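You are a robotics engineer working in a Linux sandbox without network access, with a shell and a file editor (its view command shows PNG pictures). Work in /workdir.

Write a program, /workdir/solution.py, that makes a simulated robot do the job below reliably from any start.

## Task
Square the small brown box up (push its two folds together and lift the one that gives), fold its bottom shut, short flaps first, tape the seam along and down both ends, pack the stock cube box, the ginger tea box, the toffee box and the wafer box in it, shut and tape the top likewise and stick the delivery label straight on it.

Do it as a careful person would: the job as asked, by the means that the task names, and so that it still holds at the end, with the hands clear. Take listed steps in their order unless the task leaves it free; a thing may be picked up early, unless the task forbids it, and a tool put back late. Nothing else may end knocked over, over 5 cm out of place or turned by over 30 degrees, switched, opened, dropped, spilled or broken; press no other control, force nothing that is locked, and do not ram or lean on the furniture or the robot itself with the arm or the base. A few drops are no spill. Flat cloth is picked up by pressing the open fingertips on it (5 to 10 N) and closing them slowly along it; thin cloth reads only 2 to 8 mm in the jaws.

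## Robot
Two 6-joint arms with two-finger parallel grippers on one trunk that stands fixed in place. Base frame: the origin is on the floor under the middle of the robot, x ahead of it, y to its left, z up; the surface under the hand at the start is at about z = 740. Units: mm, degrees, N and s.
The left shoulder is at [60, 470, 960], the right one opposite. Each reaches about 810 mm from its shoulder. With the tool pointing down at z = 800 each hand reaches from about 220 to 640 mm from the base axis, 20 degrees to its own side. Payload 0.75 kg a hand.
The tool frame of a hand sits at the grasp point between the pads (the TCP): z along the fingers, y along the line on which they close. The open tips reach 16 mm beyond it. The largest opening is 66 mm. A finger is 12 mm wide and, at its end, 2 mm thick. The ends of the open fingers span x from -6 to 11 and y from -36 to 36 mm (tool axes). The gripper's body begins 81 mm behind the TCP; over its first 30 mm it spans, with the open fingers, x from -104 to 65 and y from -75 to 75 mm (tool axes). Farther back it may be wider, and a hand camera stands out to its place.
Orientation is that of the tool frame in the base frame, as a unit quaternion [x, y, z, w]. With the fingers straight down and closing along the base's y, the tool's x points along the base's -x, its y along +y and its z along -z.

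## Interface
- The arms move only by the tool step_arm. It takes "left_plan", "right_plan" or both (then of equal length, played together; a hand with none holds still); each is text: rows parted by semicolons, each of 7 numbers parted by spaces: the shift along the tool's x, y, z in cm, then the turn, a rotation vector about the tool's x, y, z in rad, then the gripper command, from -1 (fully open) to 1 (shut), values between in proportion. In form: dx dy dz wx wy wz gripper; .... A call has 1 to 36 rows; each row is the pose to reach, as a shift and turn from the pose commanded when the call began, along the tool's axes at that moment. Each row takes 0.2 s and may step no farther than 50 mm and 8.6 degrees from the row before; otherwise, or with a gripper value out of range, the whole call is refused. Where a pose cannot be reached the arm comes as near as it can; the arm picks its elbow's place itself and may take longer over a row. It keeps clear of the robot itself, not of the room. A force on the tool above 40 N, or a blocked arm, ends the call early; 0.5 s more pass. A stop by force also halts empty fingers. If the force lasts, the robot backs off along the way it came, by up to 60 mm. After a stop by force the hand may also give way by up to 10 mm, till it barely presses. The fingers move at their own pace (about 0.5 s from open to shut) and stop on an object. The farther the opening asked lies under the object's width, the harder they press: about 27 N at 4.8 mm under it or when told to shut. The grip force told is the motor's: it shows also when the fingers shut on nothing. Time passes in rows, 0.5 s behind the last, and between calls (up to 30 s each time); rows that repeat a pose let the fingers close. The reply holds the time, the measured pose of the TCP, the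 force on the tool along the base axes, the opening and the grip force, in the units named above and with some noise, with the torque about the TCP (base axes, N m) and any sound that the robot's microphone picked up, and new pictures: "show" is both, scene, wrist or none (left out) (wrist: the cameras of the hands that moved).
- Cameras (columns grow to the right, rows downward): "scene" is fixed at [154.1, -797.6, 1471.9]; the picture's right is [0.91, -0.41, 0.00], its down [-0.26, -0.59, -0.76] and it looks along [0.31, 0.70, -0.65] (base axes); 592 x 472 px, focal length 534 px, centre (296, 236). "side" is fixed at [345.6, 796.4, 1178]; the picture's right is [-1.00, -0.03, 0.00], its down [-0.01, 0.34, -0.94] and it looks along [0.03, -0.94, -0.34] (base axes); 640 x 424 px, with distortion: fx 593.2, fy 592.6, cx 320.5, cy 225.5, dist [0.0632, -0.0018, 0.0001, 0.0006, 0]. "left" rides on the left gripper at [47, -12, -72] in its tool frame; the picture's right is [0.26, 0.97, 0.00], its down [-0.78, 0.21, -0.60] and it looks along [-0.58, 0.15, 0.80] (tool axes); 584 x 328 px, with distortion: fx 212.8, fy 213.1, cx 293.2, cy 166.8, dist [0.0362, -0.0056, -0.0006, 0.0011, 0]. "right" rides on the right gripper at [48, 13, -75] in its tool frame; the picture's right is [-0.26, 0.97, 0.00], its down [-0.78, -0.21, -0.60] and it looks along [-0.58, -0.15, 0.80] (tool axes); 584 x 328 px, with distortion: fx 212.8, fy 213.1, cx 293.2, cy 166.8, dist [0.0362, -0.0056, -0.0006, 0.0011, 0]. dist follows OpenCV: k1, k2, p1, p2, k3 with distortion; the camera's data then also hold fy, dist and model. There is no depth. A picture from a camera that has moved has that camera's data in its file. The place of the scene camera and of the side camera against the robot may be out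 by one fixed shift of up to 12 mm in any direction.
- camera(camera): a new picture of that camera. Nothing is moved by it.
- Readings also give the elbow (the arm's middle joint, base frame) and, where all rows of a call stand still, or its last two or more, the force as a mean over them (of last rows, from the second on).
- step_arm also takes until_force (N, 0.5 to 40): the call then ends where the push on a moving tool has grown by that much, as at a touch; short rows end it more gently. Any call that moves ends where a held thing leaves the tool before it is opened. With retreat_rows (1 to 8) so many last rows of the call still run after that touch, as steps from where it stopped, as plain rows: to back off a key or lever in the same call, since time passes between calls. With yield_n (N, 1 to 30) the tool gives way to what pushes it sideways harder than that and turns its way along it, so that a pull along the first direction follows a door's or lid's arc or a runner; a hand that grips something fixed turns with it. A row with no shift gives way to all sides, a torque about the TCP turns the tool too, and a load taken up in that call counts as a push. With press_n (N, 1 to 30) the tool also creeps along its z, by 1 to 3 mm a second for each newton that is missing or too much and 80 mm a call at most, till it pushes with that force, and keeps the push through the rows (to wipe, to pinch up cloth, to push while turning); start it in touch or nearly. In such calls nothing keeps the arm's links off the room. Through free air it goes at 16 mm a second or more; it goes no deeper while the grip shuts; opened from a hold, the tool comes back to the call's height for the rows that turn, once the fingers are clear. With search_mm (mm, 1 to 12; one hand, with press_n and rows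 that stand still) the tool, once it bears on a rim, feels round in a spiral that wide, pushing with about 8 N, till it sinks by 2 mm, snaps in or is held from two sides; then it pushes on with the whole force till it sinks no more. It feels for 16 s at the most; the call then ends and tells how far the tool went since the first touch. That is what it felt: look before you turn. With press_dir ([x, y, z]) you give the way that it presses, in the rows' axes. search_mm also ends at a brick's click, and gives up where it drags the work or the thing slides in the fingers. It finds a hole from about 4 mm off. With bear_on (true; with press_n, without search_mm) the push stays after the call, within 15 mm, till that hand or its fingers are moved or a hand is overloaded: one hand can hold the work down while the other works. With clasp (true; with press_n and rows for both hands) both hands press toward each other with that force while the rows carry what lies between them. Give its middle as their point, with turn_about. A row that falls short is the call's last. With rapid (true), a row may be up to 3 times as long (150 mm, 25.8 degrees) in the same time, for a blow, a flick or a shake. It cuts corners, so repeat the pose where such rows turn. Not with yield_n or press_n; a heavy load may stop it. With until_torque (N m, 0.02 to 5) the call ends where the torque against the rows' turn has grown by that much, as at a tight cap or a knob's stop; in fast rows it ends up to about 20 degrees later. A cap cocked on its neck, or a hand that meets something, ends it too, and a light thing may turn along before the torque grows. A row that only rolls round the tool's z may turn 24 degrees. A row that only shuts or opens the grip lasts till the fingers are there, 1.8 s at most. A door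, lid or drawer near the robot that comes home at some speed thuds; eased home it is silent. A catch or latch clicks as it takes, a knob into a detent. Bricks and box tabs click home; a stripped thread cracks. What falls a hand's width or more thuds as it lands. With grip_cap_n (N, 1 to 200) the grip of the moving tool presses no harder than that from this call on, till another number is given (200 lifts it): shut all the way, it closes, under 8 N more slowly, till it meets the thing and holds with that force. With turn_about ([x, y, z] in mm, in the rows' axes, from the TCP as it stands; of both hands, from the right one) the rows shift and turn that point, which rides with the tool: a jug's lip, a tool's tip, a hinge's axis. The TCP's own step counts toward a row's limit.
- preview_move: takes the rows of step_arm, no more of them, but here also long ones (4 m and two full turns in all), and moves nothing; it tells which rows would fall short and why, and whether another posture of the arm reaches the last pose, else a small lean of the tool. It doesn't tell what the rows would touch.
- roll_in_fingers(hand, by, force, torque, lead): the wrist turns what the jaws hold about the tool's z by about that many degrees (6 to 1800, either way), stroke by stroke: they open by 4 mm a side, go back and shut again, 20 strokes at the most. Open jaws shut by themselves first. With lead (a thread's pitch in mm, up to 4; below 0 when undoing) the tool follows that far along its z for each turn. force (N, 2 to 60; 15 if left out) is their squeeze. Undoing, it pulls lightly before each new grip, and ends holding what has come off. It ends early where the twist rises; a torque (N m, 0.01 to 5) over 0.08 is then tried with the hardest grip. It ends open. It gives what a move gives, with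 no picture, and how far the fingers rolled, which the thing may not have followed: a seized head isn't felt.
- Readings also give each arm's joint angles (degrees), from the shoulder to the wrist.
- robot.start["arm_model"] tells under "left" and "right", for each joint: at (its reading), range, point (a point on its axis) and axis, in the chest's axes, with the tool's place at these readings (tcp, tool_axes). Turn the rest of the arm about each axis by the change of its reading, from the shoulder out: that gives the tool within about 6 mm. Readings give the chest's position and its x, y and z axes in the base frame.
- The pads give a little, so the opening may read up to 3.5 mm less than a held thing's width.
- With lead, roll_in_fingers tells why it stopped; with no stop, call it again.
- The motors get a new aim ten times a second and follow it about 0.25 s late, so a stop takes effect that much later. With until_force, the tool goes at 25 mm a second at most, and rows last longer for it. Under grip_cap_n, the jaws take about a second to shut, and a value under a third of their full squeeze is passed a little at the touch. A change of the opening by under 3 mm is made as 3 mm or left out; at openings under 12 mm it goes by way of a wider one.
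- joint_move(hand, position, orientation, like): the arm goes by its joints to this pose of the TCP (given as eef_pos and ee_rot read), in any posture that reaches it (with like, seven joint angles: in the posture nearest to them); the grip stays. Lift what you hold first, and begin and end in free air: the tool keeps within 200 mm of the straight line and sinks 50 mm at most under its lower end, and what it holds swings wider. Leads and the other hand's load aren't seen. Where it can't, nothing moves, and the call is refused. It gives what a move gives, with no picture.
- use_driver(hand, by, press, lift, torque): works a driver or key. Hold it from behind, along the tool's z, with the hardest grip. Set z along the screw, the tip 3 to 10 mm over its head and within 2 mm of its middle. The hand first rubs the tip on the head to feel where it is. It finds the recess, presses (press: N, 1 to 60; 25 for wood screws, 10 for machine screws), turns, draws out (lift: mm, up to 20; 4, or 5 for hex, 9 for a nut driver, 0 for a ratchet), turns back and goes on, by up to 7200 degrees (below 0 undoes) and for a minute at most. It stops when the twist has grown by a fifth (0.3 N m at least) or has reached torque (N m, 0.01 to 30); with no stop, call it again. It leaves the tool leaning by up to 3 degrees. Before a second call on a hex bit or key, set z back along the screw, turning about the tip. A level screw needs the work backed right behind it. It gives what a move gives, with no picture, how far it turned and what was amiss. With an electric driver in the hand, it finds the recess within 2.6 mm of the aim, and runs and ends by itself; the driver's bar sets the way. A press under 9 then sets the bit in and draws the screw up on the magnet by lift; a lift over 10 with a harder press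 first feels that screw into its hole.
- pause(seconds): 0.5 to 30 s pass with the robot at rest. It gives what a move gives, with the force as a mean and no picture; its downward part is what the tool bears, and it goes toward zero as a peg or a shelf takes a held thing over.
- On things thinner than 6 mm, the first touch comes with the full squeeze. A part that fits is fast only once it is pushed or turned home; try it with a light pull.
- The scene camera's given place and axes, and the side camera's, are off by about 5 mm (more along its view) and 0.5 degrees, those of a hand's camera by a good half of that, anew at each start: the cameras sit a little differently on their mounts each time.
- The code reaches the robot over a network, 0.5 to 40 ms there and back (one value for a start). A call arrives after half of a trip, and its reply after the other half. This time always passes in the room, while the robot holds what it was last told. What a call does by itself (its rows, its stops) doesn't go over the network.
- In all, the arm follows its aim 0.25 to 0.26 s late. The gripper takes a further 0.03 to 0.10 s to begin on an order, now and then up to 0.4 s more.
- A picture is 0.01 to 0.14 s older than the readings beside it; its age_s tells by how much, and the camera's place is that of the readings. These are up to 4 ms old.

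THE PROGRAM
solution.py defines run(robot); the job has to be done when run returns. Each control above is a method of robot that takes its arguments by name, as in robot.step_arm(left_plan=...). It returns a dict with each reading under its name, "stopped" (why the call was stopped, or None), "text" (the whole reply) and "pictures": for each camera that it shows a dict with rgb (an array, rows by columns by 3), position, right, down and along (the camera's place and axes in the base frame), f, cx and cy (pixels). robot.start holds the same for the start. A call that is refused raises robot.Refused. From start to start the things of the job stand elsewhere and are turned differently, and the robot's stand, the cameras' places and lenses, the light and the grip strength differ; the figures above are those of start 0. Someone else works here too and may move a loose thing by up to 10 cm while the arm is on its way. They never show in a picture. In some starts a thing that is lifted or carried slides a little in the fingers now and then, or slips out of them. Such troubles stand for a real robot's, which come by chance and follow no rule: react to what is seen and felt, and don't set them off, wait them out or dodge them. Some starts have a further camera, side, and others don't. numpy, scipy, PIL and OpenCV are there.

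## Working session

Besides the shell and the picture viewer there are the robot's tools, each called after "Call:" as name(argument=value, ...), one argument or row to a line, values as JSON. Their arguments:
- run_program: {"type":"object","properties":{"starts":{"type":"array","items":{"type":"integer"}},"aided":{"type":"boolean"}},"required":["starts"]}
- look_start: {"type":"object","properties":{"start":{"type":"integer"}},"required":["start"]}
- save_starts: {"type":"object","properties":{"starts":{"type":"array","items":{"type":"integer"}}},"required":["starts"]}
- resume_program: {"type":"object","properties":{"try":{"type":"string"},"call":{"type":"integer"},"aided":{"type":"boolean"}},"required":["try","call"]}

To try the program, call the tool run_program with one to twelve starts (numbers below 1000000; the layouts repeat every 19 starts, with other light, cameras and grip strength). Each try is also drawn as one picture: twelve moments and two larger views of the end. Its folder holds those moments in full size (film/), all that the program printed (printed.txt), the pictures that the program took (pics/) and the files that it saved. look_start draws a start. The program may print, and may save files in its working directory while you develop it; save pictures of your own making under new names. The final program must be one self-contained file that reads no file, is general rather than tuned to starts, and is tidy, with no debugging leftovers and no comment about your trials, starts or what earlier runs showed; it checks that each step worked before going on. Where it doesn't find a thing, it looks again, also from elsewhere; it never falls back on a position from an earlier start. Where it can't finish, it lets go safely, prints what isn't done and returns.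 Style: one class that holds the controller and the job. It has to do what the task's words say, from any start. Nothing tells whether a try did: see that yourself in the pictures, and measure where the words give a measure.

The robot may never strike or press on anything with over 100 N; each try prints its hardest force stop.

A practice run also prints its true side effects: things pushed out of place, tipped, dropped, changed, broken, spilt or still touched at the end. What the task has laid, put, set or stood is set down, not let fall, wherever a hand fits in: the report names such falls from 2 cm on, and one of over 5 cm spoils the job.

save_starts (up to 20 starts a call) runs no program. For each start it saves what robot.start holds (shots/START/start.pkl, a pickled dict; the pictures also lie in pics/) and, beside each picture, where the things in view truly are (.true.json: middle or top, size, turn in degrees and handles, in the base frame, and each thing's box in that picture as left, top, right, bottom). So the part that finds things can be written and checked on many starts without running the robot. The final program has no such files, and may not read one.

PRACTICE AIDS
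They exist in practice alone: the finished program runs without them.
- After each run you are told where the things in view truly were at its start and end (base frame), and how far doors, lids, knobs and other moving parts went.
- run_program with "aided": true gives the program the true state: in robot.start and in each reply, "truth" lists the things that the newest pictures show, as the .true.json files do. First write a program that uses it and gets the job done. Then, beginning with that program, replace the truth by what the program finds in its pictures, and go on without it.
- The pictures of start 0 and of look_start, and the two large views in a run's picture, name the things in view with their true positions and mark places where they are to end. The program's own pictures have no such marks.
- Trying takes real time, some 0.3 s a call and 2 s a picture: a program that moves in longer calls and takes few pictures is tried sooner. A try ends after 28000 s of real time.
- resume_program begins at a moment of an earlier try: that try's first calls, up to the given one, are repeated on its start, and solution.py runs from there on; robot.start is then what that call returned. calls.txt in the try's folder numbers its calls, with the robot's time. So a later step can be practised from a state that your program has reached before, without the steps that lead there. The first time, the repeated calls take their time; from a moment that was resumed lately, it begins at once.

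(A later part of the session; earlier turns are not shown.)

```bash
cd /workdir && cat src/b_box.py src/b_ways.py
```

```text
# ------------------------------------------------------------------ the box

FAR, LEFT, NEAR, RIGHT = range(4)
OVER = pose(R=rot(EY, 180))
BOX_HEIGHT = {'inverted': 866.3, 'upright': 792.5}
TOP = 53.5
BENCH, FILLING = np.array([355., -130, -31]), np.array([370., -235, 0])
CREEP = np.array([0, -10, -5])      # how the light, empty box shifts while its short flaps pull it square


def hinge(side, angle=0.0, skew=0.0):
    """An upper flap in the frame of the standing box: x inward, y along its crease, z along the flap."""
    x, y, z = rot(UP, 90 * side) @ ([76.75, 0, 51] if side % 2 else [111.75, 0, 47])
    turn = 180 + 90 * side - (0 if side % 2 else skew)
    return pose([x + y * sin(skew), y * cos(skew), z], rot(UP, turn) @ rot(EY, angle))


def box_pose(stance, x):
    """The frame of the squared box: in its middle, x along the seam, z through the end that is worked on."""
    if stance == 'tube':
        return lying(x, TABLE + 1.75 + 76.75 * cos(x[3])) @ pose(R=axes(-EX, y=-UP))
    return lying(x, BOX_HEIGHT[stance])


def box_solids(stance, x):
    """Walls and flaps of the squared box. x: its place and heading, its skew, and how far its flaps are folded."""
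    B, solids = box_pose(stance, x), []
    for side in range(4):
        half = 110 if side % 2 else 74
        wall = B @ hinge(side, 0, x[3])
        below = (51 if side % 2 else 47) * 2 + (3 if stance == 'upright' else 76)
        solids.append(block(wall, [-1.75, -half - 1, -below], [1.75, half + 1, 0]))
        solids.append(block(wall @ pose(R=rot(EY, x[4 + side])), [-1.75, -half, 0], [1.75, half, 76]))
    return solids


def with_flaps(x, angles):
    return np.r_[x[:4], [angles.get(flap, x[4 + flap]) for flap in range(4)]]


def footprint(x, margin=0):
    return block(lying(x), [-114 - margin, -79 - margin, 0], [114 + margin, 79 + margin, 60])

# ------------------------------------------------------------------ how the hands do each thing

def descent(T):
    return [shifted(T, 110 * UP), shifted(T, 42 * UP), T]


def goods_grip(half, pitch, roll, side):
    """A grip across one of the goods, in its frame. If it is rolled, the lower fingertip nudges it first."""
    R = rot(EX, roll) @ axes(lean(side * EX, pitch), x=side * EX)
    return tip([-side * np.clip(pitch, -9, 9), 8 * sin(roll), max(half[2] - 18, 33 * abs(sin(roll)) + 2 - half[2])], R)


def goods_picking(solid, *grip):
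    T = solid[0] @ goods_grip(solid[1], *grip)
    above = shifted(back(T, 80), 30 * UP)
    return [above, back(T, 42), T, T, shifted(T, 25 * UP), above]


def gun_grip(slant):
    return tip([slant / 2 - 42.5, -18, -18], axes(lean(EX, slant), y=-EY))


def gun_drawing(x, place, along, slant, turn):
    grip = shifted(gun_grip(slant), -along * EX) @ pose(R=rot(UP, turn))
    return [*descent(lying(x, GUN_HEIGHT) @ grip), lying(place, GUN_HEIGHT) @ grip]


def gun_picking(x, slant, aside, turn, nearer):
    """The gun is gripped, drawn nearer and round, and rolled up on its sole: lifted as it lies, it would tip."""
    G, grip = lying(x + [-nearer, 0, turn], GUN_HEIGHT), gun_grip(slant)
    way = [G @ about([148, -57, -29], rot(UP, -aside) @ EY, a) @ grip for a in (0, 17, 34, 51, 68)]
    lifted = about(way[-1][:3, 3], rot(UP, x[2] + turn - aside) @ EY, 10) @ way[-1]
    return [*descent(lying(x, GUN_HEIGHT) @ grip), lying(x, GUN_HEIGHT) @ grip, *way, shifted(lifted, 60 * UP)]


def dragging(x, along, pull, turn):
    """The shut right hand presses on the flat carton, so far along from its middle, and draws it over the table."""
    return [tip(apply(lying(x), [along, 0, z]) + share * pull, rot(UP, turn) @ axes(lean(EX, 6), x=EY))
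            for share, z in ((0, 55), (0, 14), (1, 14), (1, 55))]


def dragged(x, along, pull):
    """Where that leaves the carton, which trails behind the finger, less so from its left end."""
    turned = x[2] + math.degrees(pull @ lying(x)[:3, 1] * max(along, along / 2) / (along ** 2 + 110 ** 2))
    return np.r_[(apply(lying(x), along * EX) + pull - rot(UP, turned) @ EX * along)[:2], turned]


def squaring_stop(x, heel, slant, side):
    """The shut left hand at the flat carton's left fold: above, down on the table, following the rising wall, off."""
    F = lying(x) @ pose([-185, 0, 0])
    steps = [(-14, 55, slant), (-11, -2, slant), (-5, 8, slant), (26, 14, 36), (45, 27, 43), (14, 32, 43), (-75, 125, 43)]
    return [F @ tip([u, 0, z], rot(EX, heel) @ axes(lean(EX, a), x=side * EY)) for u, z, a in steps]


def squaring_lift(x, slant, y, side):
    """The open right hand pushes the right fold and lifts it, then both tips bend the tube past square.

    The carton only buckles open if it is pushed right at the crease: one tip lies on it and so sets the height of the other.
    """
    def arc(angle, pivot, radius, height=0.0):
        return pivot + radius * cos(angle), height + (radius - height) * sin(angle)
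    steps = [(383, 70), (383, 3.5), (358, 3.5), *[arc(a, 209, 150, 3.5) for a in (6, 12, 20)], arc(30, 207, 150, 3.5),
             arc(45, 211, 150, 3.5), arc(60, 211, 150, 3.5), arc(75, 242, 148), arc(90, 268, 146), arc(90, 270, 142),
             arc(105, 272, 139), arc(120, 274, 140), arc(135, 276, 142),
             *[arc(a, 275, 152) for a in (125, 113, 101, 90)], (300, 160), (320, 215)]
    F = lying(x) @ pose([-191, 0, 0])
    return [F @ tip([u, y, z], axes(lean(-EX, slant if k < 7 else 6), y=side * EX), 33 * side) for k, (u, z) in enumerate(steps)]


def squared(x):
    """The tube that squaring makes of a flat carton."""
    return np.r_[apply(lying(x), [4, 0, 0])[:2], x[2] + 90, 13, np.zeros(4)]


def standing_up(x, B, along, slant, side):
    """A pinch on the upper one of the tube's bottom flaps, and the way that stands the tube at B by it."""
    L, flap = box_pose('tube', x), hinge(RIGHT, 0, x[3]) @ pose([0, along, 30])
    lifting, hanging = (flap @ pose(R=rot(EY, a)) @ tip([0, 0, 0], axes(lean(-EY, slant), y=side * EX)) for a in (-18, 0))
    way = [(L, 880, 0), (between(L, B, .4), 935, .5), (B, 925, 1), (B, B[2, 3], 1)]
    way = [pose([*T[:2, 3], z], T[:3, :3]) @ between(lifting, hanging, share) for T, z, share in way]
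    return [back(L @ lifting, 65), L @ lifting, *way, back(way[-1], 80)]


def folding(B, crease, short, side, slant, pitch):
    """The shut hand folds a flap by bearing on its edge with the fingers' flank; a short one far past level."""
    steps = [(a, pitch, sink, 77) for a, sink in ((-3, -40), (-3, -4), (3, 8), (15, 8), (30, 6), (45, 5), (60, 4))]
    steps += [(76, pitch / 2, 3, 76)] + ([(92, 5, 2, 72), (112, 5, 2, 68), (130, 5, 2, 66)] if short else [(91, -15, 8, 74)])
    poses = []
    for angle, tilt, sink, radius in steps:
        point = rot(EY, angle) @ [0, 0 if short else -55, radius] - rot(EY, max(angle, tilt + 23)) @ [4.5, 0, 22] - sink * UP
        poses.append(B @ crease @ tip(point, rot(EY, tilt) @ axes(lean(EY, slant), y=side * EX)))
    return poses


def folding_left(B, crease, along, turn):
    """The open left hand, nearly level, folds the left flap by its edge and draws back."""
    steps = [(-4, 4, -35), (-4, 4, -4), (0, 5, 8), (15, 11, 9), (30, 16, 7), (45, 19, 6), (60, 23, 5), (76, 27, 4),
             (92, 31, 4), (76, 27, 4), (60, 23, 5), (50, 20, -20), (25, 30, -55)]
    return [B @ crease @ pose(rot(EY, a) @ [0, along, 76] - sink * UP, rot(UP, turn) @ axes(lean(EX, 90 - pitch), x=UP))
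            @ pose([13.5, 0, 6]) for a, pitch, sink in steps]


def holding_short(B):
    """The open right hand holds both short flaps down: a tip on the far one, a flank on the near one.

    It comes down heeled over, so that its body passes inside the right flap.
    """
    return [B @ tip([x, -36, z], rot(EX, -heel) @ axes(lean(EX, 25), x=EY), 33)
            for x, z, heel in ((52, 170, 4), (52, 80, 8), (48, 42, 8), (48, 42, 0))]


def holding_long(B, crease, side, turn):
    """The open left hand closes the left flap and ends with a fingertip on each long flap."""
    R = rot(UP, turn) @ axes(lean(-EY, 48), y=side * EX)
    return [B @ tip(apply(crease, rot(EY, a) @ [-3, 5, radius]) + z * UP, R, 33 * side)
            for a, radius, z in ((36, 56, 45), (36, 56, 2), (60, 56, -2), (75, 56, -5), (90, 56, -22), (90, 53, -38))]


def holding_aside(start, B, turn):
    """The left hand leaves the seam to the gun and holds the box beside it."""
    R = rot(UP, turn) @ axes(lean(-EY, 55), y=np.sign(start[:3, 1] @ B[:3, 0]) * EX)
    return [start, shifted(start, 50 * UP)] + [B @ tip([40 - turn, 59 + turn / 8, TOP + z], R) for z in (25, -38)]


def taping(B, x, z, slope, askew=0, heel=0):
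    """The gun's pose with its roller at x, z on the seam and its length sloping by so many degrees."""
    R = rot(EX, -heel) @ axes(-EY, x=EX * cos(slope) - UP * sin(slope)) @ rot(EY, askew)
    return B @ pose([x, 1, z] - R @ ROLLER, R)


def taping_steps(stance, grip):
    """The roller's steps: to the far end, up it, over the edge, along the seam, round, down the near end, cutting, off.

    The jaws bear little twist, so on each end the gun points at the wall as nearly as table and stand allow.
    """
    askew = max(0, math.degrees(math.asin(grip[0, 2])) - 7)
    first, last = ((5, 0, 0), (7, 0, 0)) if stance == 'inverted' else ((11, 0, 12), (17, 0, 14))
    return dict(come=[(136, 70, 146), (134, 20, 150)], up=[(131, 20, 150), (111, 20, 150), (111, 58, 157)],
                over=[(112, 86, 140), (105, 80, 108)], start=[(104, 77, 100), (104, 51, 94), (56, 51, 94)], along=[(-92, 51, 94)],
                round=[(-108, 58, 94, askew / 2), *[(-128, 66, a, askew) for a in (84, 70, 56)], (-127, 65, 28), (-129, 62, *first)],
                down=[(-129, 53, *first), (-108, 53, *first), (-108, 20, *last)], cut=[(-113, 14, 44), (-112, 5, 56, askew / 3)],
                off=[(-141, 7, 56, askew / 3), (-150, 50, 56, askew / 3)])


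def clasping(hand, B, E, z, along, pitch):
    """An open hand lies against a long wall, its large camera up, and goes with the box from B to E."""
    steps = [(B, 35, 25), (B, 10, 0), (B, -2, 0), (pose(E[:3, 3], between(B, E, .3)[:3, :3]), -2, 0), (E, -2, 0), (E, 14, 0),
             (E, 34, 60)]
    return [F @ tip([along, SIDE[hand] * (78.5 + away), z + up], axes(lean(-SIDE[hand] * EY, 90 - pitch), x=-UP))
            for F, away, up in steps]


def towing(B, flap, far, slant, side):
    """The right hand pinches a standing long flap and draws the box along its seam by it."""
    grip = B @ flap @ tip([0, 0, 45], axes(lean(EY, slant), y=side * EX))
    end = shifted(grip, far * B[:3, 0])
    return [back(grip, 75), grip, end, back(end, 75)]


def turning_over(hand, B, E, turn, roll):
    """One hand's part in turning the box over from B to E: the right holds with spread fingers, the shut left is a pivot."""
    def at(F, angle, away):
        point, inward = [0, SIDE[hand] * (78.5 + away), -22], -SIDE[hand] * EY
        R = axes(lean(inward, 90 - 9 * cos(angle)), x=rot(EY, -turn * roll) @ UP) if hand == 'right' else \
            rot(EY, -turn * angle) @ axes(lean(inward, 82), x=rot(EY, turn * (angle - roll)) @ -UP)
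        return F @ pose(R=rot(EY, turn * angle)) @ tip(point, R)
    high = [pose([*between(B, E, .5)[:2, 3], 942], between(B, E, .6 + k / 30)[:3, :3]) for k in range(13)]
    return [at(B, 0, away) for away in (28, 8, -6.5)] + [at(F, 15 * k, -6.5) for k, F in enumerate(high)] \
        + [at(shifted(E, z * UP), 180, away) for z, away in ((20, -6.5), (0, -6.5), (0, 12), (45, 34))]


def spreading(hand, B, along):
    """An open hand hooks over a long flap and bends it outward."""
    inward = -SIDE[hand] * EY
    return [B @ tip(apply(hinge(2 - SIDE[hand], a), [0, 0, 77]) + along * EX + 14 * lean(inward, 68) + 6 * lean(inward, 158) + z * UP,
                    axes(lean(inward, 50), x=-UP))
            for a, z in ((0, 40), (0, 4), (-3, -6), (-20, -6), (-40, -4), (-58, -3), (-35, 5), (-20, 50))]


def raising(hand, B, along, start):
    """An open hand pushes a long flap that leans outward by start nearly upright: farther, it would bar the short ones."""
    R = axes(lean(-SIDE[hand] * EY, 70 - abs(along) / 2), x=-UP)
    return [B @ tip(apply(hinge(2 - SIDE[hand], a), [-away, 0, 55]) + along * EX, R)
            for a, away in ((start - 5, 30), (start, 4), (-8, 4), (9, 4), (-12, 35))]


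def packing(B, half, column, row, tilt):
    """The pose of one of the goods as it touches the box's floor, tipped on its inner edge."""
    edge = pose([52.5 * column, row * (68 - 2 * half[1]), -45], rot(EX, row * tilt))
    return B @ edge @ pose([0, row * half[1], half[2]])


def label_grip(turn, side):
    """The pinch on the label's free end, in the label's frame."""
    return tip([-43, 0, 0], rot(UP, turn) @ axes(lean(EX, 72), y=side * UP))


def peeling(L, grip):
    return [L @ shifted(grip, d) for d in ([-45, 0, 2], [0, 0, 0], [-15, 0, 12], [-50, 0, 30], [-110, 0, 70], [-110, 0, 120])]


def laying(L, grip):
    """The drooping label is drawn backward onto its place; then the open fingers rise and leave it."""
    def at(x, z, pitch):
        return L @ pose([x, 0, z]) @ about([-43, 0, 0], EY, pitch) @ grip
    return [at(16, 95, 12), at(10, 45, 16), at(0, 9, 24), at(0, 13, 24), back(at(0, 13, 24), 22),
            shifted(back(at(0, 13, 24), 100), 100 * EY)]


def dabbing(L, spots, side):
    return [L @ tip([x, 0, z], axes(lean(-EX, 15), y=side * EY)) for x in spots for z in (28, -6, 28)][:-1]
```

```bash
cd /workdir && for n in 21 25 28 46 49 56; do echo "== $n"; grep -E "MARK|TROUBLE" runs/079_start$n/log.txt | cut -c1-140; done; cat dev/dev.py; cat lg lt
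```

```text
== 21
MARK 0 call 0 t=0
MARK 1 call 45 t=126
MARK 2 call 138 t=312
MARK 3 call 148 t=342
TROUBLE 197 shut and tape its bottom Trouble('the long flaps are not down') ['seal:1957', 'shut:1802']
MARK T198 call 198 t=476
TROUBLE 239 shut and tape its bottom Trouble('the right hand cannot get at its work') ['seal:1958', 'tape:1898', 'take_gun:1864', 'reach:100
MARK T240 call 240 t=589
TROUBLE 280 shut and tape its bottom Trouble('the long flaps are not down') ['seal:1957', 'shut:1802']
MARK T281 call 281 t=691
MARK 4 call 358 t=933
MARK 5 call 382 t=1011
MARK 6 call 424 t=1116
MARK 7 call 444 t=1158
MARK 8 call 479 t=1231
MARK 9 call 516 t=1315
TROUBLE 567 shut and tape the top Trouble('the long flap has jammed on a short one') ['seal:1957', 'shut:1788', 'fold_in:1781']
MARK T568 call 568 t=1457
MARK 10 call 646 t=1706
MARK 11 call 674 t=1784
MARK 12 call 676 t=1794
== 25
MARK 0 call 0 t=0
MARK 1 call 47 t=140
TROUBLE 76 square the box Trouble('a move was stopped in row 6 (left hand): the held thing left the tool; the commanded pose is now the meas
MARK T77 call 77 t=208
MARK 2 call 130 t=320
MARK 3 call 141 t=352
TROUBLE 176 shut and tape its bottom Trouble('the long flaps are not down') ['seal:1957', 'shut:1802']
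MARK T177 call 177 t=452
TROUBLE 209 shut and tape its bottom Trouble('the long flaps are not down') ['seal:1957', 'shut:1802']
MARK T210 call 210 t=538
MARK 4 call 294 t=800
MARK 5 call 317 t=876
MARK 6 call 359 t=974
MARK 7 call 407 t=1067
MARK 8 call 443 t=1146
MARK 9 call 479 t=1219
MARK 10 call 614 t=1647
MARK 11 call 656 t=1749
MARK 12 call 658 t=1756
== 28
MARK 0 call 0 t=0
MARK 1 call 46 t=127
MARK 2 call 86 t=225
MARK 3 call 96 t=258
TROUBLE 131 shut and tape its bottom Trouble('the long flaps are not down') ['seal:1957', 'shut:1802']
MARK T132 call 132 t=358
MARK 4 call 211 t=611
MARK 5 call 226 t=668
MARK 6 call 253 t=743
MARK 7 call 291 t=821
MARK 8 call 328 t=908
MARK 9 call 363 t=975
MARK 10 call 470 t=1308
MARK 11 call 496 t=1370
MARK 12 call 498 t=1380
== 46
MARK 0 call 0 t=0
MARK 1 call 48 t=143
MARK 2 call 102 t=261
MARK 3 call 112 t=292
TROUBLE 147 shut and tape its bottom Trouble('the long flaps are not down') ['seal:1957', 'shut:1802']
MARK T148 call 148 t=390
TROUBLE 201 shut and tape its bottom Trouble('a move was stopped in row 23 (left hand): the force on the tool passed its limit at 46 N (the 
MARK T202 call 202 t=546
TROUBLE 225 shut and tape its bottom Trouble('the right hand cannot get at its work') ['seal:1957', 'shut:1790', 'fold:1731', 'reach:1007']
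MARK T226 call 226 t=612
TROUBLE 239 shut and tape its bottom Trouble('the right hand cannot get at its work') ['seal:1957', 'shut:1790', 'fold:1731', 'reach:1007']
MARK T240 call 240 t=638
TROUBLE 272 shut and tape its bottom Trouble('the right hand cannot get at its work') ['seal:1958', 'tape:1898', 'take_gun:1864', 'reach:100
MARK T273 call 273 t=712
MARK 4 call 282 t=732
== 49
MARK 0 call 0 t=0
MARK 1 call 48 t=142
MARK 2 call 108 t=293
MARK 3 call 118 t=322
TROUBLE 153 shut and tape its bottom Trouble('the long flaps are not down') ['seal:1957', 'shut:1802']
MARK T154 call 154 t=424
TROUBLE 184 shut and tape its bottom Trouble('the long flaps are not down') ['seal:1957', 'shut:1802']
MARK T185 call 185 t=508
TROUBLE 220 shut and tape its bottom Trouble('the long flaps are not down') ['seal:1957', 'shut:1802']
MARK T221 call 221 t=599
TROUBLE 275 shut and tape its bottom Trouble('the right hand cannot get at its work') ['seal:1958', 'tape:1898', 'take_gun:1864', 'reach:100
MARK T276 call 276 t=723
TROUBLE 338 shut and tape its bottom Trouble('a move was stopped in row 24 (right hand): the arm was blocked; the commanded pose is now the 
MARK T339 call 339 t=908
MARK 4 call 352 t=957
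== 56
MARK 0 call 0 t=0
MARK 1 call 45 t=130
MARK 2 call 82 t=221
MARK 3 call 92 t=253
TROUBLE 141 shut and tape its bottom Trouble('the right hand cannot get at its work') ['seal:1958', 'tape:1898', 'take_gun:1864', 'reach:100
MARK T142 call 142 t=383
TROUBLE 228 shut and tape its bottom Trouble('the tape was not cut') ['seal:1958', 'tape:1923']
MARK T229 call 229 t=658
TROUBLE 243 shut and tape its bottom Trouble('the right hand cannot get at its work') ['seal:1957', 'shut:1790', 'fold:1731', 'reach:1007']
MARK T244 call 244 t=685
TROUBLE 262 shut and tape its bottom Trouble('the right hand cannot get at its work') ['seal:1957', 'shut:1790', 'fold:1731', 'reach:1007']
MARK T263 call 263 t=715
TROUBLE 281 shut and tape its bottom Trouble('the right hand cannot get at its work') ['seal:1957', 'shut:1790', 'fold:1731', 'reach:1007']
MARK T282 call 282 t=746
MARK 4 call 285 t=752

import pickle, copy, os, sys, time, json, glob, traceback
np.set_printoptions(precision=1, suppress=True, linewidth=200)
BOX = 'small brown box'; GUN = 'red tape gun'
def fmt(v): return '[' + ' '.join('%.0f' % a for a in np.ravel(v)) + ']'
class Dev(Packer):
    """logging, truth and resume; every step stores the state so that resume=(try, k) goes on from step k"""
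    def __init__(self, robot, resume=None, last=99, once=False):
        self.n = 0; self.truth = {}; self.k = 0
        Packer.__init__(self, robot) if not resume else None
        if resume:
            self.adrift = set(); self.seat = np.zeros(5); self.setbacks = 0
            self.__dict__.update(pickle.load(open('/workdir/runs/%s/m%s.pkl' % resume, 'rb'))); self.robot = robot
            if isinstance(self.dropped, set): self.dropped = dict.fromkeys(self.dropped, 'right')
        else:
            for t in robot.start.get('truth') or []: self.truth[t['name']] = dict(t, n=0)
        self.troubled = resume and str(resume[1]).startswith('T')
        self.first, self.last, self.once = self.k, last, once
    def log(self, *a):
        open('log.txt', 'a').write(' '.join(' '.join(map(str, a)).split()) + '\n')
    def steps(self):
        return Packer.steps(self)[self.first:self.last + 1]
    def attempt(self, what, step):
        names = [w for w, _ in Packer.steps(self)]
        if what in names:
            self.k = names.index(what)
            if not os.path.exists('m%d.pkl' % self.k): self.mark(self.k)
        def logged():
            try: step()
            except Exception as e:
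                self.log('TROUBLE', self.n, what, repr(e)[:200], ['%s:%d' % (f.name, f.lineno) for f in traceback.extract_tb(sys.exc_info()[2])][1:]); raise
        ok = Packer.attempt(self, what, logged)
        if not ok:
            self.snap('scene'); self.mark('T%d' % self.n)
            if self.once: raise StopIteration
        return ok
    def work(self):
        if self.troubled: self.attempt('let go', self.let_go)
        try: Packer.work(self); self.k += 1; self.mark(self.k)
        except StopIteration: pass
    def where(self):
        f, out = sys._getframe(2), []
        while f and f.f_code.co_name != 'logged':
            if f.f_code.co_name not in ('play', 'call', 'both', '<listcomp>', '_run_module_as_main', '_run_code', '<module>') and f.f_lineno < Dev.__init__.__code__.co_firstlineno: out.append((f.f_code.co_name, f.f_lineno))
            f = f.f_back
        return '/'.join(n for n, _ in out[::-1]) + (':%d' % out[min(1, len(out) - 1)][1] if out else '')
    def call(self, control, **a):
        self.n += 1
        r = Packer.call(self, control, **a); moved = []
        for t in r.get('truth') or []:
            old = self.truth.get(t['name'], {}); ref = old.get('ref')
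            if 'yaw' in t and (t['name'] == BOX or not t['name'].startswith(BOX)):
                now = np.r_[t['centre'], t['yaw'], t['tilt']]
                if ref is not None and np.abs(now - ref).max() > 1.5: moved.append(t['name']); ref = now
                if ref is None: ref = now
            self.truth[t['name']] = dict(t, n=self.n, ref=ref)
        if control == 'step_arm': self.tell(self.where(), [h[0] for h in SIDE if h + '_plan' in a], moved)
        elif control != 'camera': self.tell(self.where(), a.get('hand', 'r')[0], moved)
        else:
            if moved: self.tell('camera', '', moved)
            self.shot = r['pictures'][a['camera']]
            pickle.dump(dict(p=self.shot, cam=a['camera'], q={h: self.joints(h) for h in SIDE}, truth=r.get('truth'), offset=self.offset, base=self.base, mount=self.mount, cast=self.cast, known=self.known, stance=self.stance, where=self.where(), width={h: self.reading[h + '_width'] for h in SIDE}), open('%03d.pk' % self.n, 'wb'))
        for line in r['text'].split('\n'):
            k = line.split(':')[0]
            if not (k.startswith(('left_', 'right_', 'chest', 'clock', 'taken', 'stops so far')) or 'allow a turn' in k): self.log('  >', self.n, line[:250])
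        return r
    def rows(self, hand, path):
        pickle.dump((self.n + 1, hand, np.array(path), self.joints(hand)), open('paths.pkl', 'ab'))
        return Packer.rows(self, hand, path)
    def mark(self, name):
        d = {k: v for k, v in self.__dict__.items() if k not in ('robot', 'shot')}
        d['reading'] = {k: v for k, v in self.reading.items() if k != 'pictures'}
        pickle.dump(d, open('m%s.pkl' % name, 'wb')); self.log('MARK', name, 'call', self.n, 't=%.0f' % self.reading['clock'])
    def snap(self, cam):
        self.call('camera', camera=cam)
    def refine(self, *a, **k):
        r = Packer.refine(self, *a, **k)
        self.log('  fit', self.n, self.where(), np.round(r[0][:8], 1), 'hits', fmt(r[1]), 'of', fmt(r[2]), 'doubt %.1f' % r[3][:3].max())
        return r
    def see(self, hand, name, *a, **k):
        x = Packer.see(self, hand, name, *a, **k); t = self.true_x(name)
        self.log('  SAW', name, fmt(x), '' if t is None else 'error ' + fmt(np.r_[x[:2] - t[:2], wrap(x[2] - t[2], 180)]))
        return x
    def true_x(self, name):
        try:
            if name == 'flat': F = true_flat({n: t for n, t in self.truth.items() if t['n'] >= self.n - 1}); return np.r_[apply(F, [185, 0, 0])[:2], heading(F[:, 0])]
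            if name in STANCES:
                T = self.true_box(2); return np.r_[T[:2, 3], self.truth[BOX]['yaw'] + (90 if name == 'tube' else 0)]
            t = self.truth[{'tape gun': GUN, 'feeder': 'delivery label', 'label': 'delivery label'}.get(name, name)]
            return np.r_[t['centre'][:2], t['yaw'] + (90 if name in ('feeder', 'label') else 0)]
        except Exception: return None
    def tell(self, tag, hands='lr', things=()):
        r = self.reading; s = '%d %s t=%.0f' % (self.n, tag, r['clock'])
        for h in SIDE:
            if h[0] in hands: s += ' | %s %s e%s F%s w%.1f' % (h[0].upper(), fmt(self.at(h)[:3, 3]), fmt(self.at(h)[:3, 3] - self.aim(h)[:3, 3]), fmt(r[h + '_contact_force']), r[h + '_width']) + (' g%.0f' % r[h + '_grasp_force'] if 'jaws' in tag else '')
        ang = {''.join(w[0] for w in n.split()[3:]): t['now'] for n, t in sorted(self.truth.items()) if 'now' in t and t['n'] == self.n}
        old = self.__dict__.setdefault('ang', {}); ang = {k: v for k, v in ang.items() if abs(v - old.get(k, 0)) > 1.5}; old.update(ang)
        s += ' | ' + ' '.join('%s %.0f' % a for a in ang.items() if a[0] not in ('bw', 'rw') or 'lw' not in ang)
        for n in things:
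            t = self.truth[n]; s += ' | %s %s y%d t%d' % (n[:5], fmt(t['centre']), t['yaw'], t['tilt'])
            if n == GUN and 'roll' in tag: s = s[:s.rindex('|') + 2] + gunpose(self)
        if 'roll' in tag: s += ' box %s' % (fmt(apply(inv(self.box()), self.true_box()[:3, 3])))
        self.log(s)
    def true_box(self, fresh=1):
        """origin in the middle, X left->right, Y to the top flaps, Z front->back"""
        M = {'front': (0, 0, -76.75), 'back': (0, 0, 76.75), 'left': (-111.75, 0, 0), 'right': (111.75, 0, 0)}; A = []; P = []
        last = max(t['n'] for n, t in self.truth.items() if n.startswith(BOX))
        for n, t in self.truth.items():
            w = n.split()[3:]
            if not n.startswith(BOX) or t['n'] < last - fresh + 1 or w == ['inside']: continue
            if not w: A.append(M['front']); P.append(t['centre'])
            elif w[1] == 'wall': A.append(M[w[0]]); P.append(t['centre'])
            else: A.append(np.add(M[w[0]], [0, (51 if w[0] in ('front', 'back') else 47) * (1 if w[1] == 'top' else -1), 0])); P.append(t['pivot'])
        A, P = np.array(A, float), np.array(P, float)
        R = Rotation.align_vectors(P - P.mean(0), A - A.mean(0))[0].as_matrix()
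        return pose(P.mean(0) - R @ A.mean(0), R)
def gunpose(b):
    t = b.truth[GUN]; c = np.array(t['centre'], float); h = np.array(t['handles'], float).ravel()[:3] - c; Bi = inv(b.box())
    h = Bi[:3, :3] @ h; phi = math.degrees(math.atan2(h[2], -h[0])) + 11; zz = cos(t['tilt']); r = apply(Bi, c) + Rotation.align_vectors([unit(h), [0, -1, zz]], [unit([-88, -18, 0]), UP], weights=[10, 1])[0].apply(ROLLER)
    return 'phi %.0f t%.0f roller %s fk %s' % (phi, t['tilt'], fmt(r), fmt(apply(Bi @ b.at('right') @ inv(b.grip), ROLLER)))
def true_flat(T):
    loc = {'': (110, 0), ' left wall': (75, 0), ' back wall': (260, 0), ' right wall': (295, 0), ' left top flap': (75, 85), ' left bottom flap': (75, -85), ' right top flap': (295, 85), ' right bottom flap': (295, -85), ' front top flap': (110, 88.7), ' front bottom flap': (110, -88.7), ' back top flap': (260, 88.7), ' back bottom flap': (260, -88.7)}
    A = np.array([v for k, v in loc.items() if BOX + k in T]); B = np.array([T[BOX + k]['centre'][:2] for k in loc if BOX + k in T]); assert len(A) > 1
    a = A - A.mean(0); b = B - B.mean(0); R = rot(UP, math.degrees(math.atan2((a[:, 0] * b[:, 1] - a[:, 1] * b[:, 0]).sum(), (a * b).sum())))
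    return pose(np.r_[B.mean(0) - R[:2, :2] @ A.mean(0), 740], R)
#!/bin/bash
# lg run from to [regex to drop]
awk -v a=$2 -v b=$3 '{n=($1=="fit"||$1==">"||$1=="TROUBLE")?$2:($1!~/^[0-9]+$/)?m:$1; m=n; if(n+0>=a&&n+0<=b)print}' /workdir/runs/$1/log.txt | grep -Ev "${4:-travel.*\| *$}" | sed -E 's/ t=[0-9]+//; s/\/move//; s/^([0-9]+ |fit [0-9]+ )([a-z_]+\/)*([a-z_]+\/[a-z_]+:)/\1\3/; s/ w66.0| w65.9| w66.1| w0.0| w0.1//g; s/ \| *$//; s/ \|//g; s/-0([] ])/0\1/g; s/; the commanded.*//; s/a move ended early: //'
#!/bin/bash
/workdir/lg $1 $2 $3 xxx | grep -E "roll:|heard|^PASS|seal/tape:" | sed -E 's/[a-z_\/]*roll:[0-9]+ //; s/R \[[-0-9 ]+\] //; s/roller //; s/ \|//g; s/F\[[-0-9 ]+\] //; s/phi //; s/ w21.8//; s/seal\/tape:[0-9]+ L \[[-0-9 ]+\]/L/' | awk '{b=$0; sub(/.* box /,"",b); if(b==last) sub(/ box \[.*/,""); else if ($0~/ box /) last=b; print}' | tr '\n' '~' | sed -E 's/~> [0-9]+ heard:/ </g; s/rip,? ?/r/g' | tr '~' '\n'
```

```bash
cd /workdir && ./lg 079_start46 112 148 'travel.*\| *$|fit '; echo; ./lg 079_start28 118 132 'travel.*\| *$|fit '
```

```text
SAW inverted [357 -119 -28 11 1 3 -1 1] error [2 2 1]
MARK 3 call 112
SAW inverted [357 -119 -28 11 1 3 0 2] error [2 2 1]
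116 fold_short_flaps/fold:1732 R [249 -54 1000] e[1 0 0] F[1 0 2]
117 fold_short_flaps/fold:1733 R [291 -89 905] e[2 0 2] F[2 0 6] lw 87 rbf 127 small [397 -64 869] y149 t90
118 fold_in/fold_short_flaps:1748 R [299 -99 1027] e[-1 -1 -3] F[-1 0 -2] rbf 64 small [394 -64 866] y150 t90
SAW inverted [355 -126 -30 4 1 3 68 1] error [2 2 0]
122 fold_short_flaps/fold:1732 R [466 -189 998] e[0 -1 -1] F[0 1 2]
123 fold_short_flaps/fold:1733 R [420 -155 905] e[-1 3 2] F[0 2 6] lbf 127 small [395 -62 868] y150 t90
124 fold_in/fold_short_flaps:1748 R [410 -150 1023] e[0 0 -7] F[-2 -2 -3] lbf 65 small [394 -63 866] y149 t90
SAW inverted [352 -123 -30 2 68 2 68 -1] error [1 4 1]
130 shut/fold_in:1769 R [346 -163 947] e[0 0 -1] F[1 1 3] w65.6
131 shut/fold_in:1770 R [344 -162 908] e[1 0 -1] F[3 3 2] lbf 98 rbf 92 small [385 -56 866] y149 t90
132 shut/fold_in:1771 R [344 -162 908] e[2 0 1] F[2 0 5] w65.6
133 shut/fold_in:1772 L [385 -54 1009] e[0 1 -1] F[2 -1 2]
134 shut/fold_in:1773 L [356 -108 984] e[2 1 8] F[-3 6 5] fbf 40
135 shut/fold_in:1774 R [306 -140 1026] e[0 1 -4] F[1 -1 -2] w65.6 btf 2 lbf 88 rbf 83 small [384 -58 866] y149 t90
136 shut/fold_in:1775 L [348 -120 969] e[1 0 9] F[-3 5 5] fbf 54 rbf 86
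137 shut/fold_in:1777 L [363 -93 1046] e[-1 -1 -4] F[-1 3 -2] fbf 40 rbf 83 small [384 -54 866] y149 t90
138 shut/fold_in:1778 L [335 97 1076] e[1 -1 -3] F[4 -3 1]
SAW inverted [342 -115 -30 2 85 43 85 -4] error [0 4 1]
143 shut/fold:1732 R [343 -223 1001] e[1 0 0] F[2 1 1]
144 shut/fold:1733 R [376 -167 927] e[1 0 -2] F[4 4 0] bbf 20 btf -1 fbf 32 lbf 85 lw 90 small [394 6 866] y159 t90
146 seal/shut:1796 L [329 -97 914] e[2 -4 19] F[1 -3 12] bbf 14 fbf 90 lbf 90 rbf 108 small [386 20 866] y168 t90
147 seal/shut:1797 R [344 -218 1026] e[0 1 -3] F[0 0 -3]
TROUBLE 147 shut and tape its bottom Trouble('the long flaps are not down') ['seal:1957', 'shut:1802']
MARK T148 call 148

118 shut/fold_in:1773 L [369 -99 986] e[3 0 10] F[-4 7 6] fbf 37
119 shut/fold_in:1774 R [319 -132 1025] e[1 -1 -5] F[0 1 -2] btf 3 lbf 88 rbf 82 small [389 -56 866] y149 t90
120 shut/fold_in:1775 L [363 -110 974] e[3 0 13] F[-2 3 6] fbf 49 rbf 85 small [390 -54 866] y149 t90
121 shut/fold_in:1777 L [378 -83 1045] e[2 0 -4] F[-2 1 -3] btf 0 fbf 39 rbf 83 small [391 -49 866] y149 t90
122 shut/fold_in:1778 L [348 105 1078] e[2 -2 -2] F[4 -3 0]
123 go_to_any/travel:997 R [187 -257 1116] e[1 2 0] F[2 2 2] ftf 2
SAW inverted [354 -104 -30 1 85 41 85 0] error [5 9 1]
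127 shut/fold:1732 R [353 -212 1003] e[0 -1 2] F[2 1 2]
128 shut/fold:1733 R [384 -156 924] e[-1 -1 -4] F[4 4 -2] bbf 19 fbf 30 lbf 85 lw 89 small [404 23 866] y162 t90
130 seal/shut:1796 L [339 -85 914] e[2 -4 19] F[2 -3 12] w65.8 bbf 14 fbf 90 lbf 90 rbf 112 small [394 28 866] y169 t90
131 seal/shut:1797 R [354 -206 1022] e[-1 1 -6] F[0 1 -1]
TROUBLE 131 shut and tape its bottom Trouble('the long flaps are not down') ['seal:1957', 'shut:1802']
MARK T132 call 132
```

```bash
cd /workdir && cat tools/folds.py; cat tools/st.py
```

```text
import glob,re,sys,numpy as np
for d in sorted(sum([glob.glob('runs/'+a+'*') for a in sys.argv[1:]],[])):
    try: L=open(d+'/log.txt').read().split('\n')
    except: continue
    out=[];last=None;pend=None
    for l in L:
        m=re.match(r'SAW (inverted|upright) \[([^]]*)\] error \[([^]]*)\]',l)
        if m:
            x=np.array(m[2].split(),float); e=np.array(m[3].split(),float); t=x[:3]-e
            if pend:
                a=np.radians(last[1][2]); dd=t[:2]-last[1][:2]
                out.append('%s%s sk%d e%d %s d%d'%(m[1][0],pend[0],last[0][3],last[2][:2]@[np.cos(a),np.sin(a)],pend[1],dd@[np.cos(a),np.sin(a)])); pend=None
            last=(x,t,e)
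        if re.match(r'\d+ \S*fold_in/fold/move',l):
            m=re.search(r' ([lr][bt]f) (\d+)',l)
            if m: pend=(l.split()[0],m[1][0]+m[2])
        if l.startswith('TROUBLE') and 'jammed' in l: out.append('JAM')
    if out: print(d[5:].replace('start',''),'; '.join(out))
# exec this; state('078_start25','T491') gives a Dry in that state; why(b,hand,poses,ignore,...) tells what limits the merit
exec(open('/workdir/tools/dry4.py').read().split("def one(")[0])
def state(run,k):
    b=Dry(int(run.split('start')[1])%19); b.__dict__.update(pickle.load(open('/workdir/runs/%s/m%s.pkl'%(run,k),'rb'))); return b
def why(b,hand,poses,ignore=(),opening=None,held=None,load=None):
    out=[]
    for p in b.ways(hand,poses):
        sp=STRENGTH-burden(hand,p,b.load[hand] if load is None else load)[:,1].max()
        lo,hi=np.degrees(p-JOINT_LOW).min(0),np.degrees(JOINT_HIGH-p).min(0)
        names=[n for n in list(b.solids)+['table'] if n not in ignore]
        cl={n:b.clearance(hand,p,[m for m in list(b.solids)+['table','arm'] if m!=n],opening,held) for n in names};n=min(cl,key=lambda n:cl[n].min())
        out.append('q4%+d lo q%d %.0f hi q%d %.0f elbow %.0f wrist %.0f spare %.1f room %s %.1f at %d/%d'%(np.sign(p[0,4]),lo.argmin(),lo.min(),hi.argmin(),hi.min(),np.degrees(p[:,2].min()-.4),np.degrees(np.abs(p[:,4]).min()+.05),sp,n,cl[n].min(),cl[n].argmin(),len(p)))
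    return '%.0f: '%b.rate(hand,poses,ignore,opening,held,load)[0]+' || '.join(out)
```

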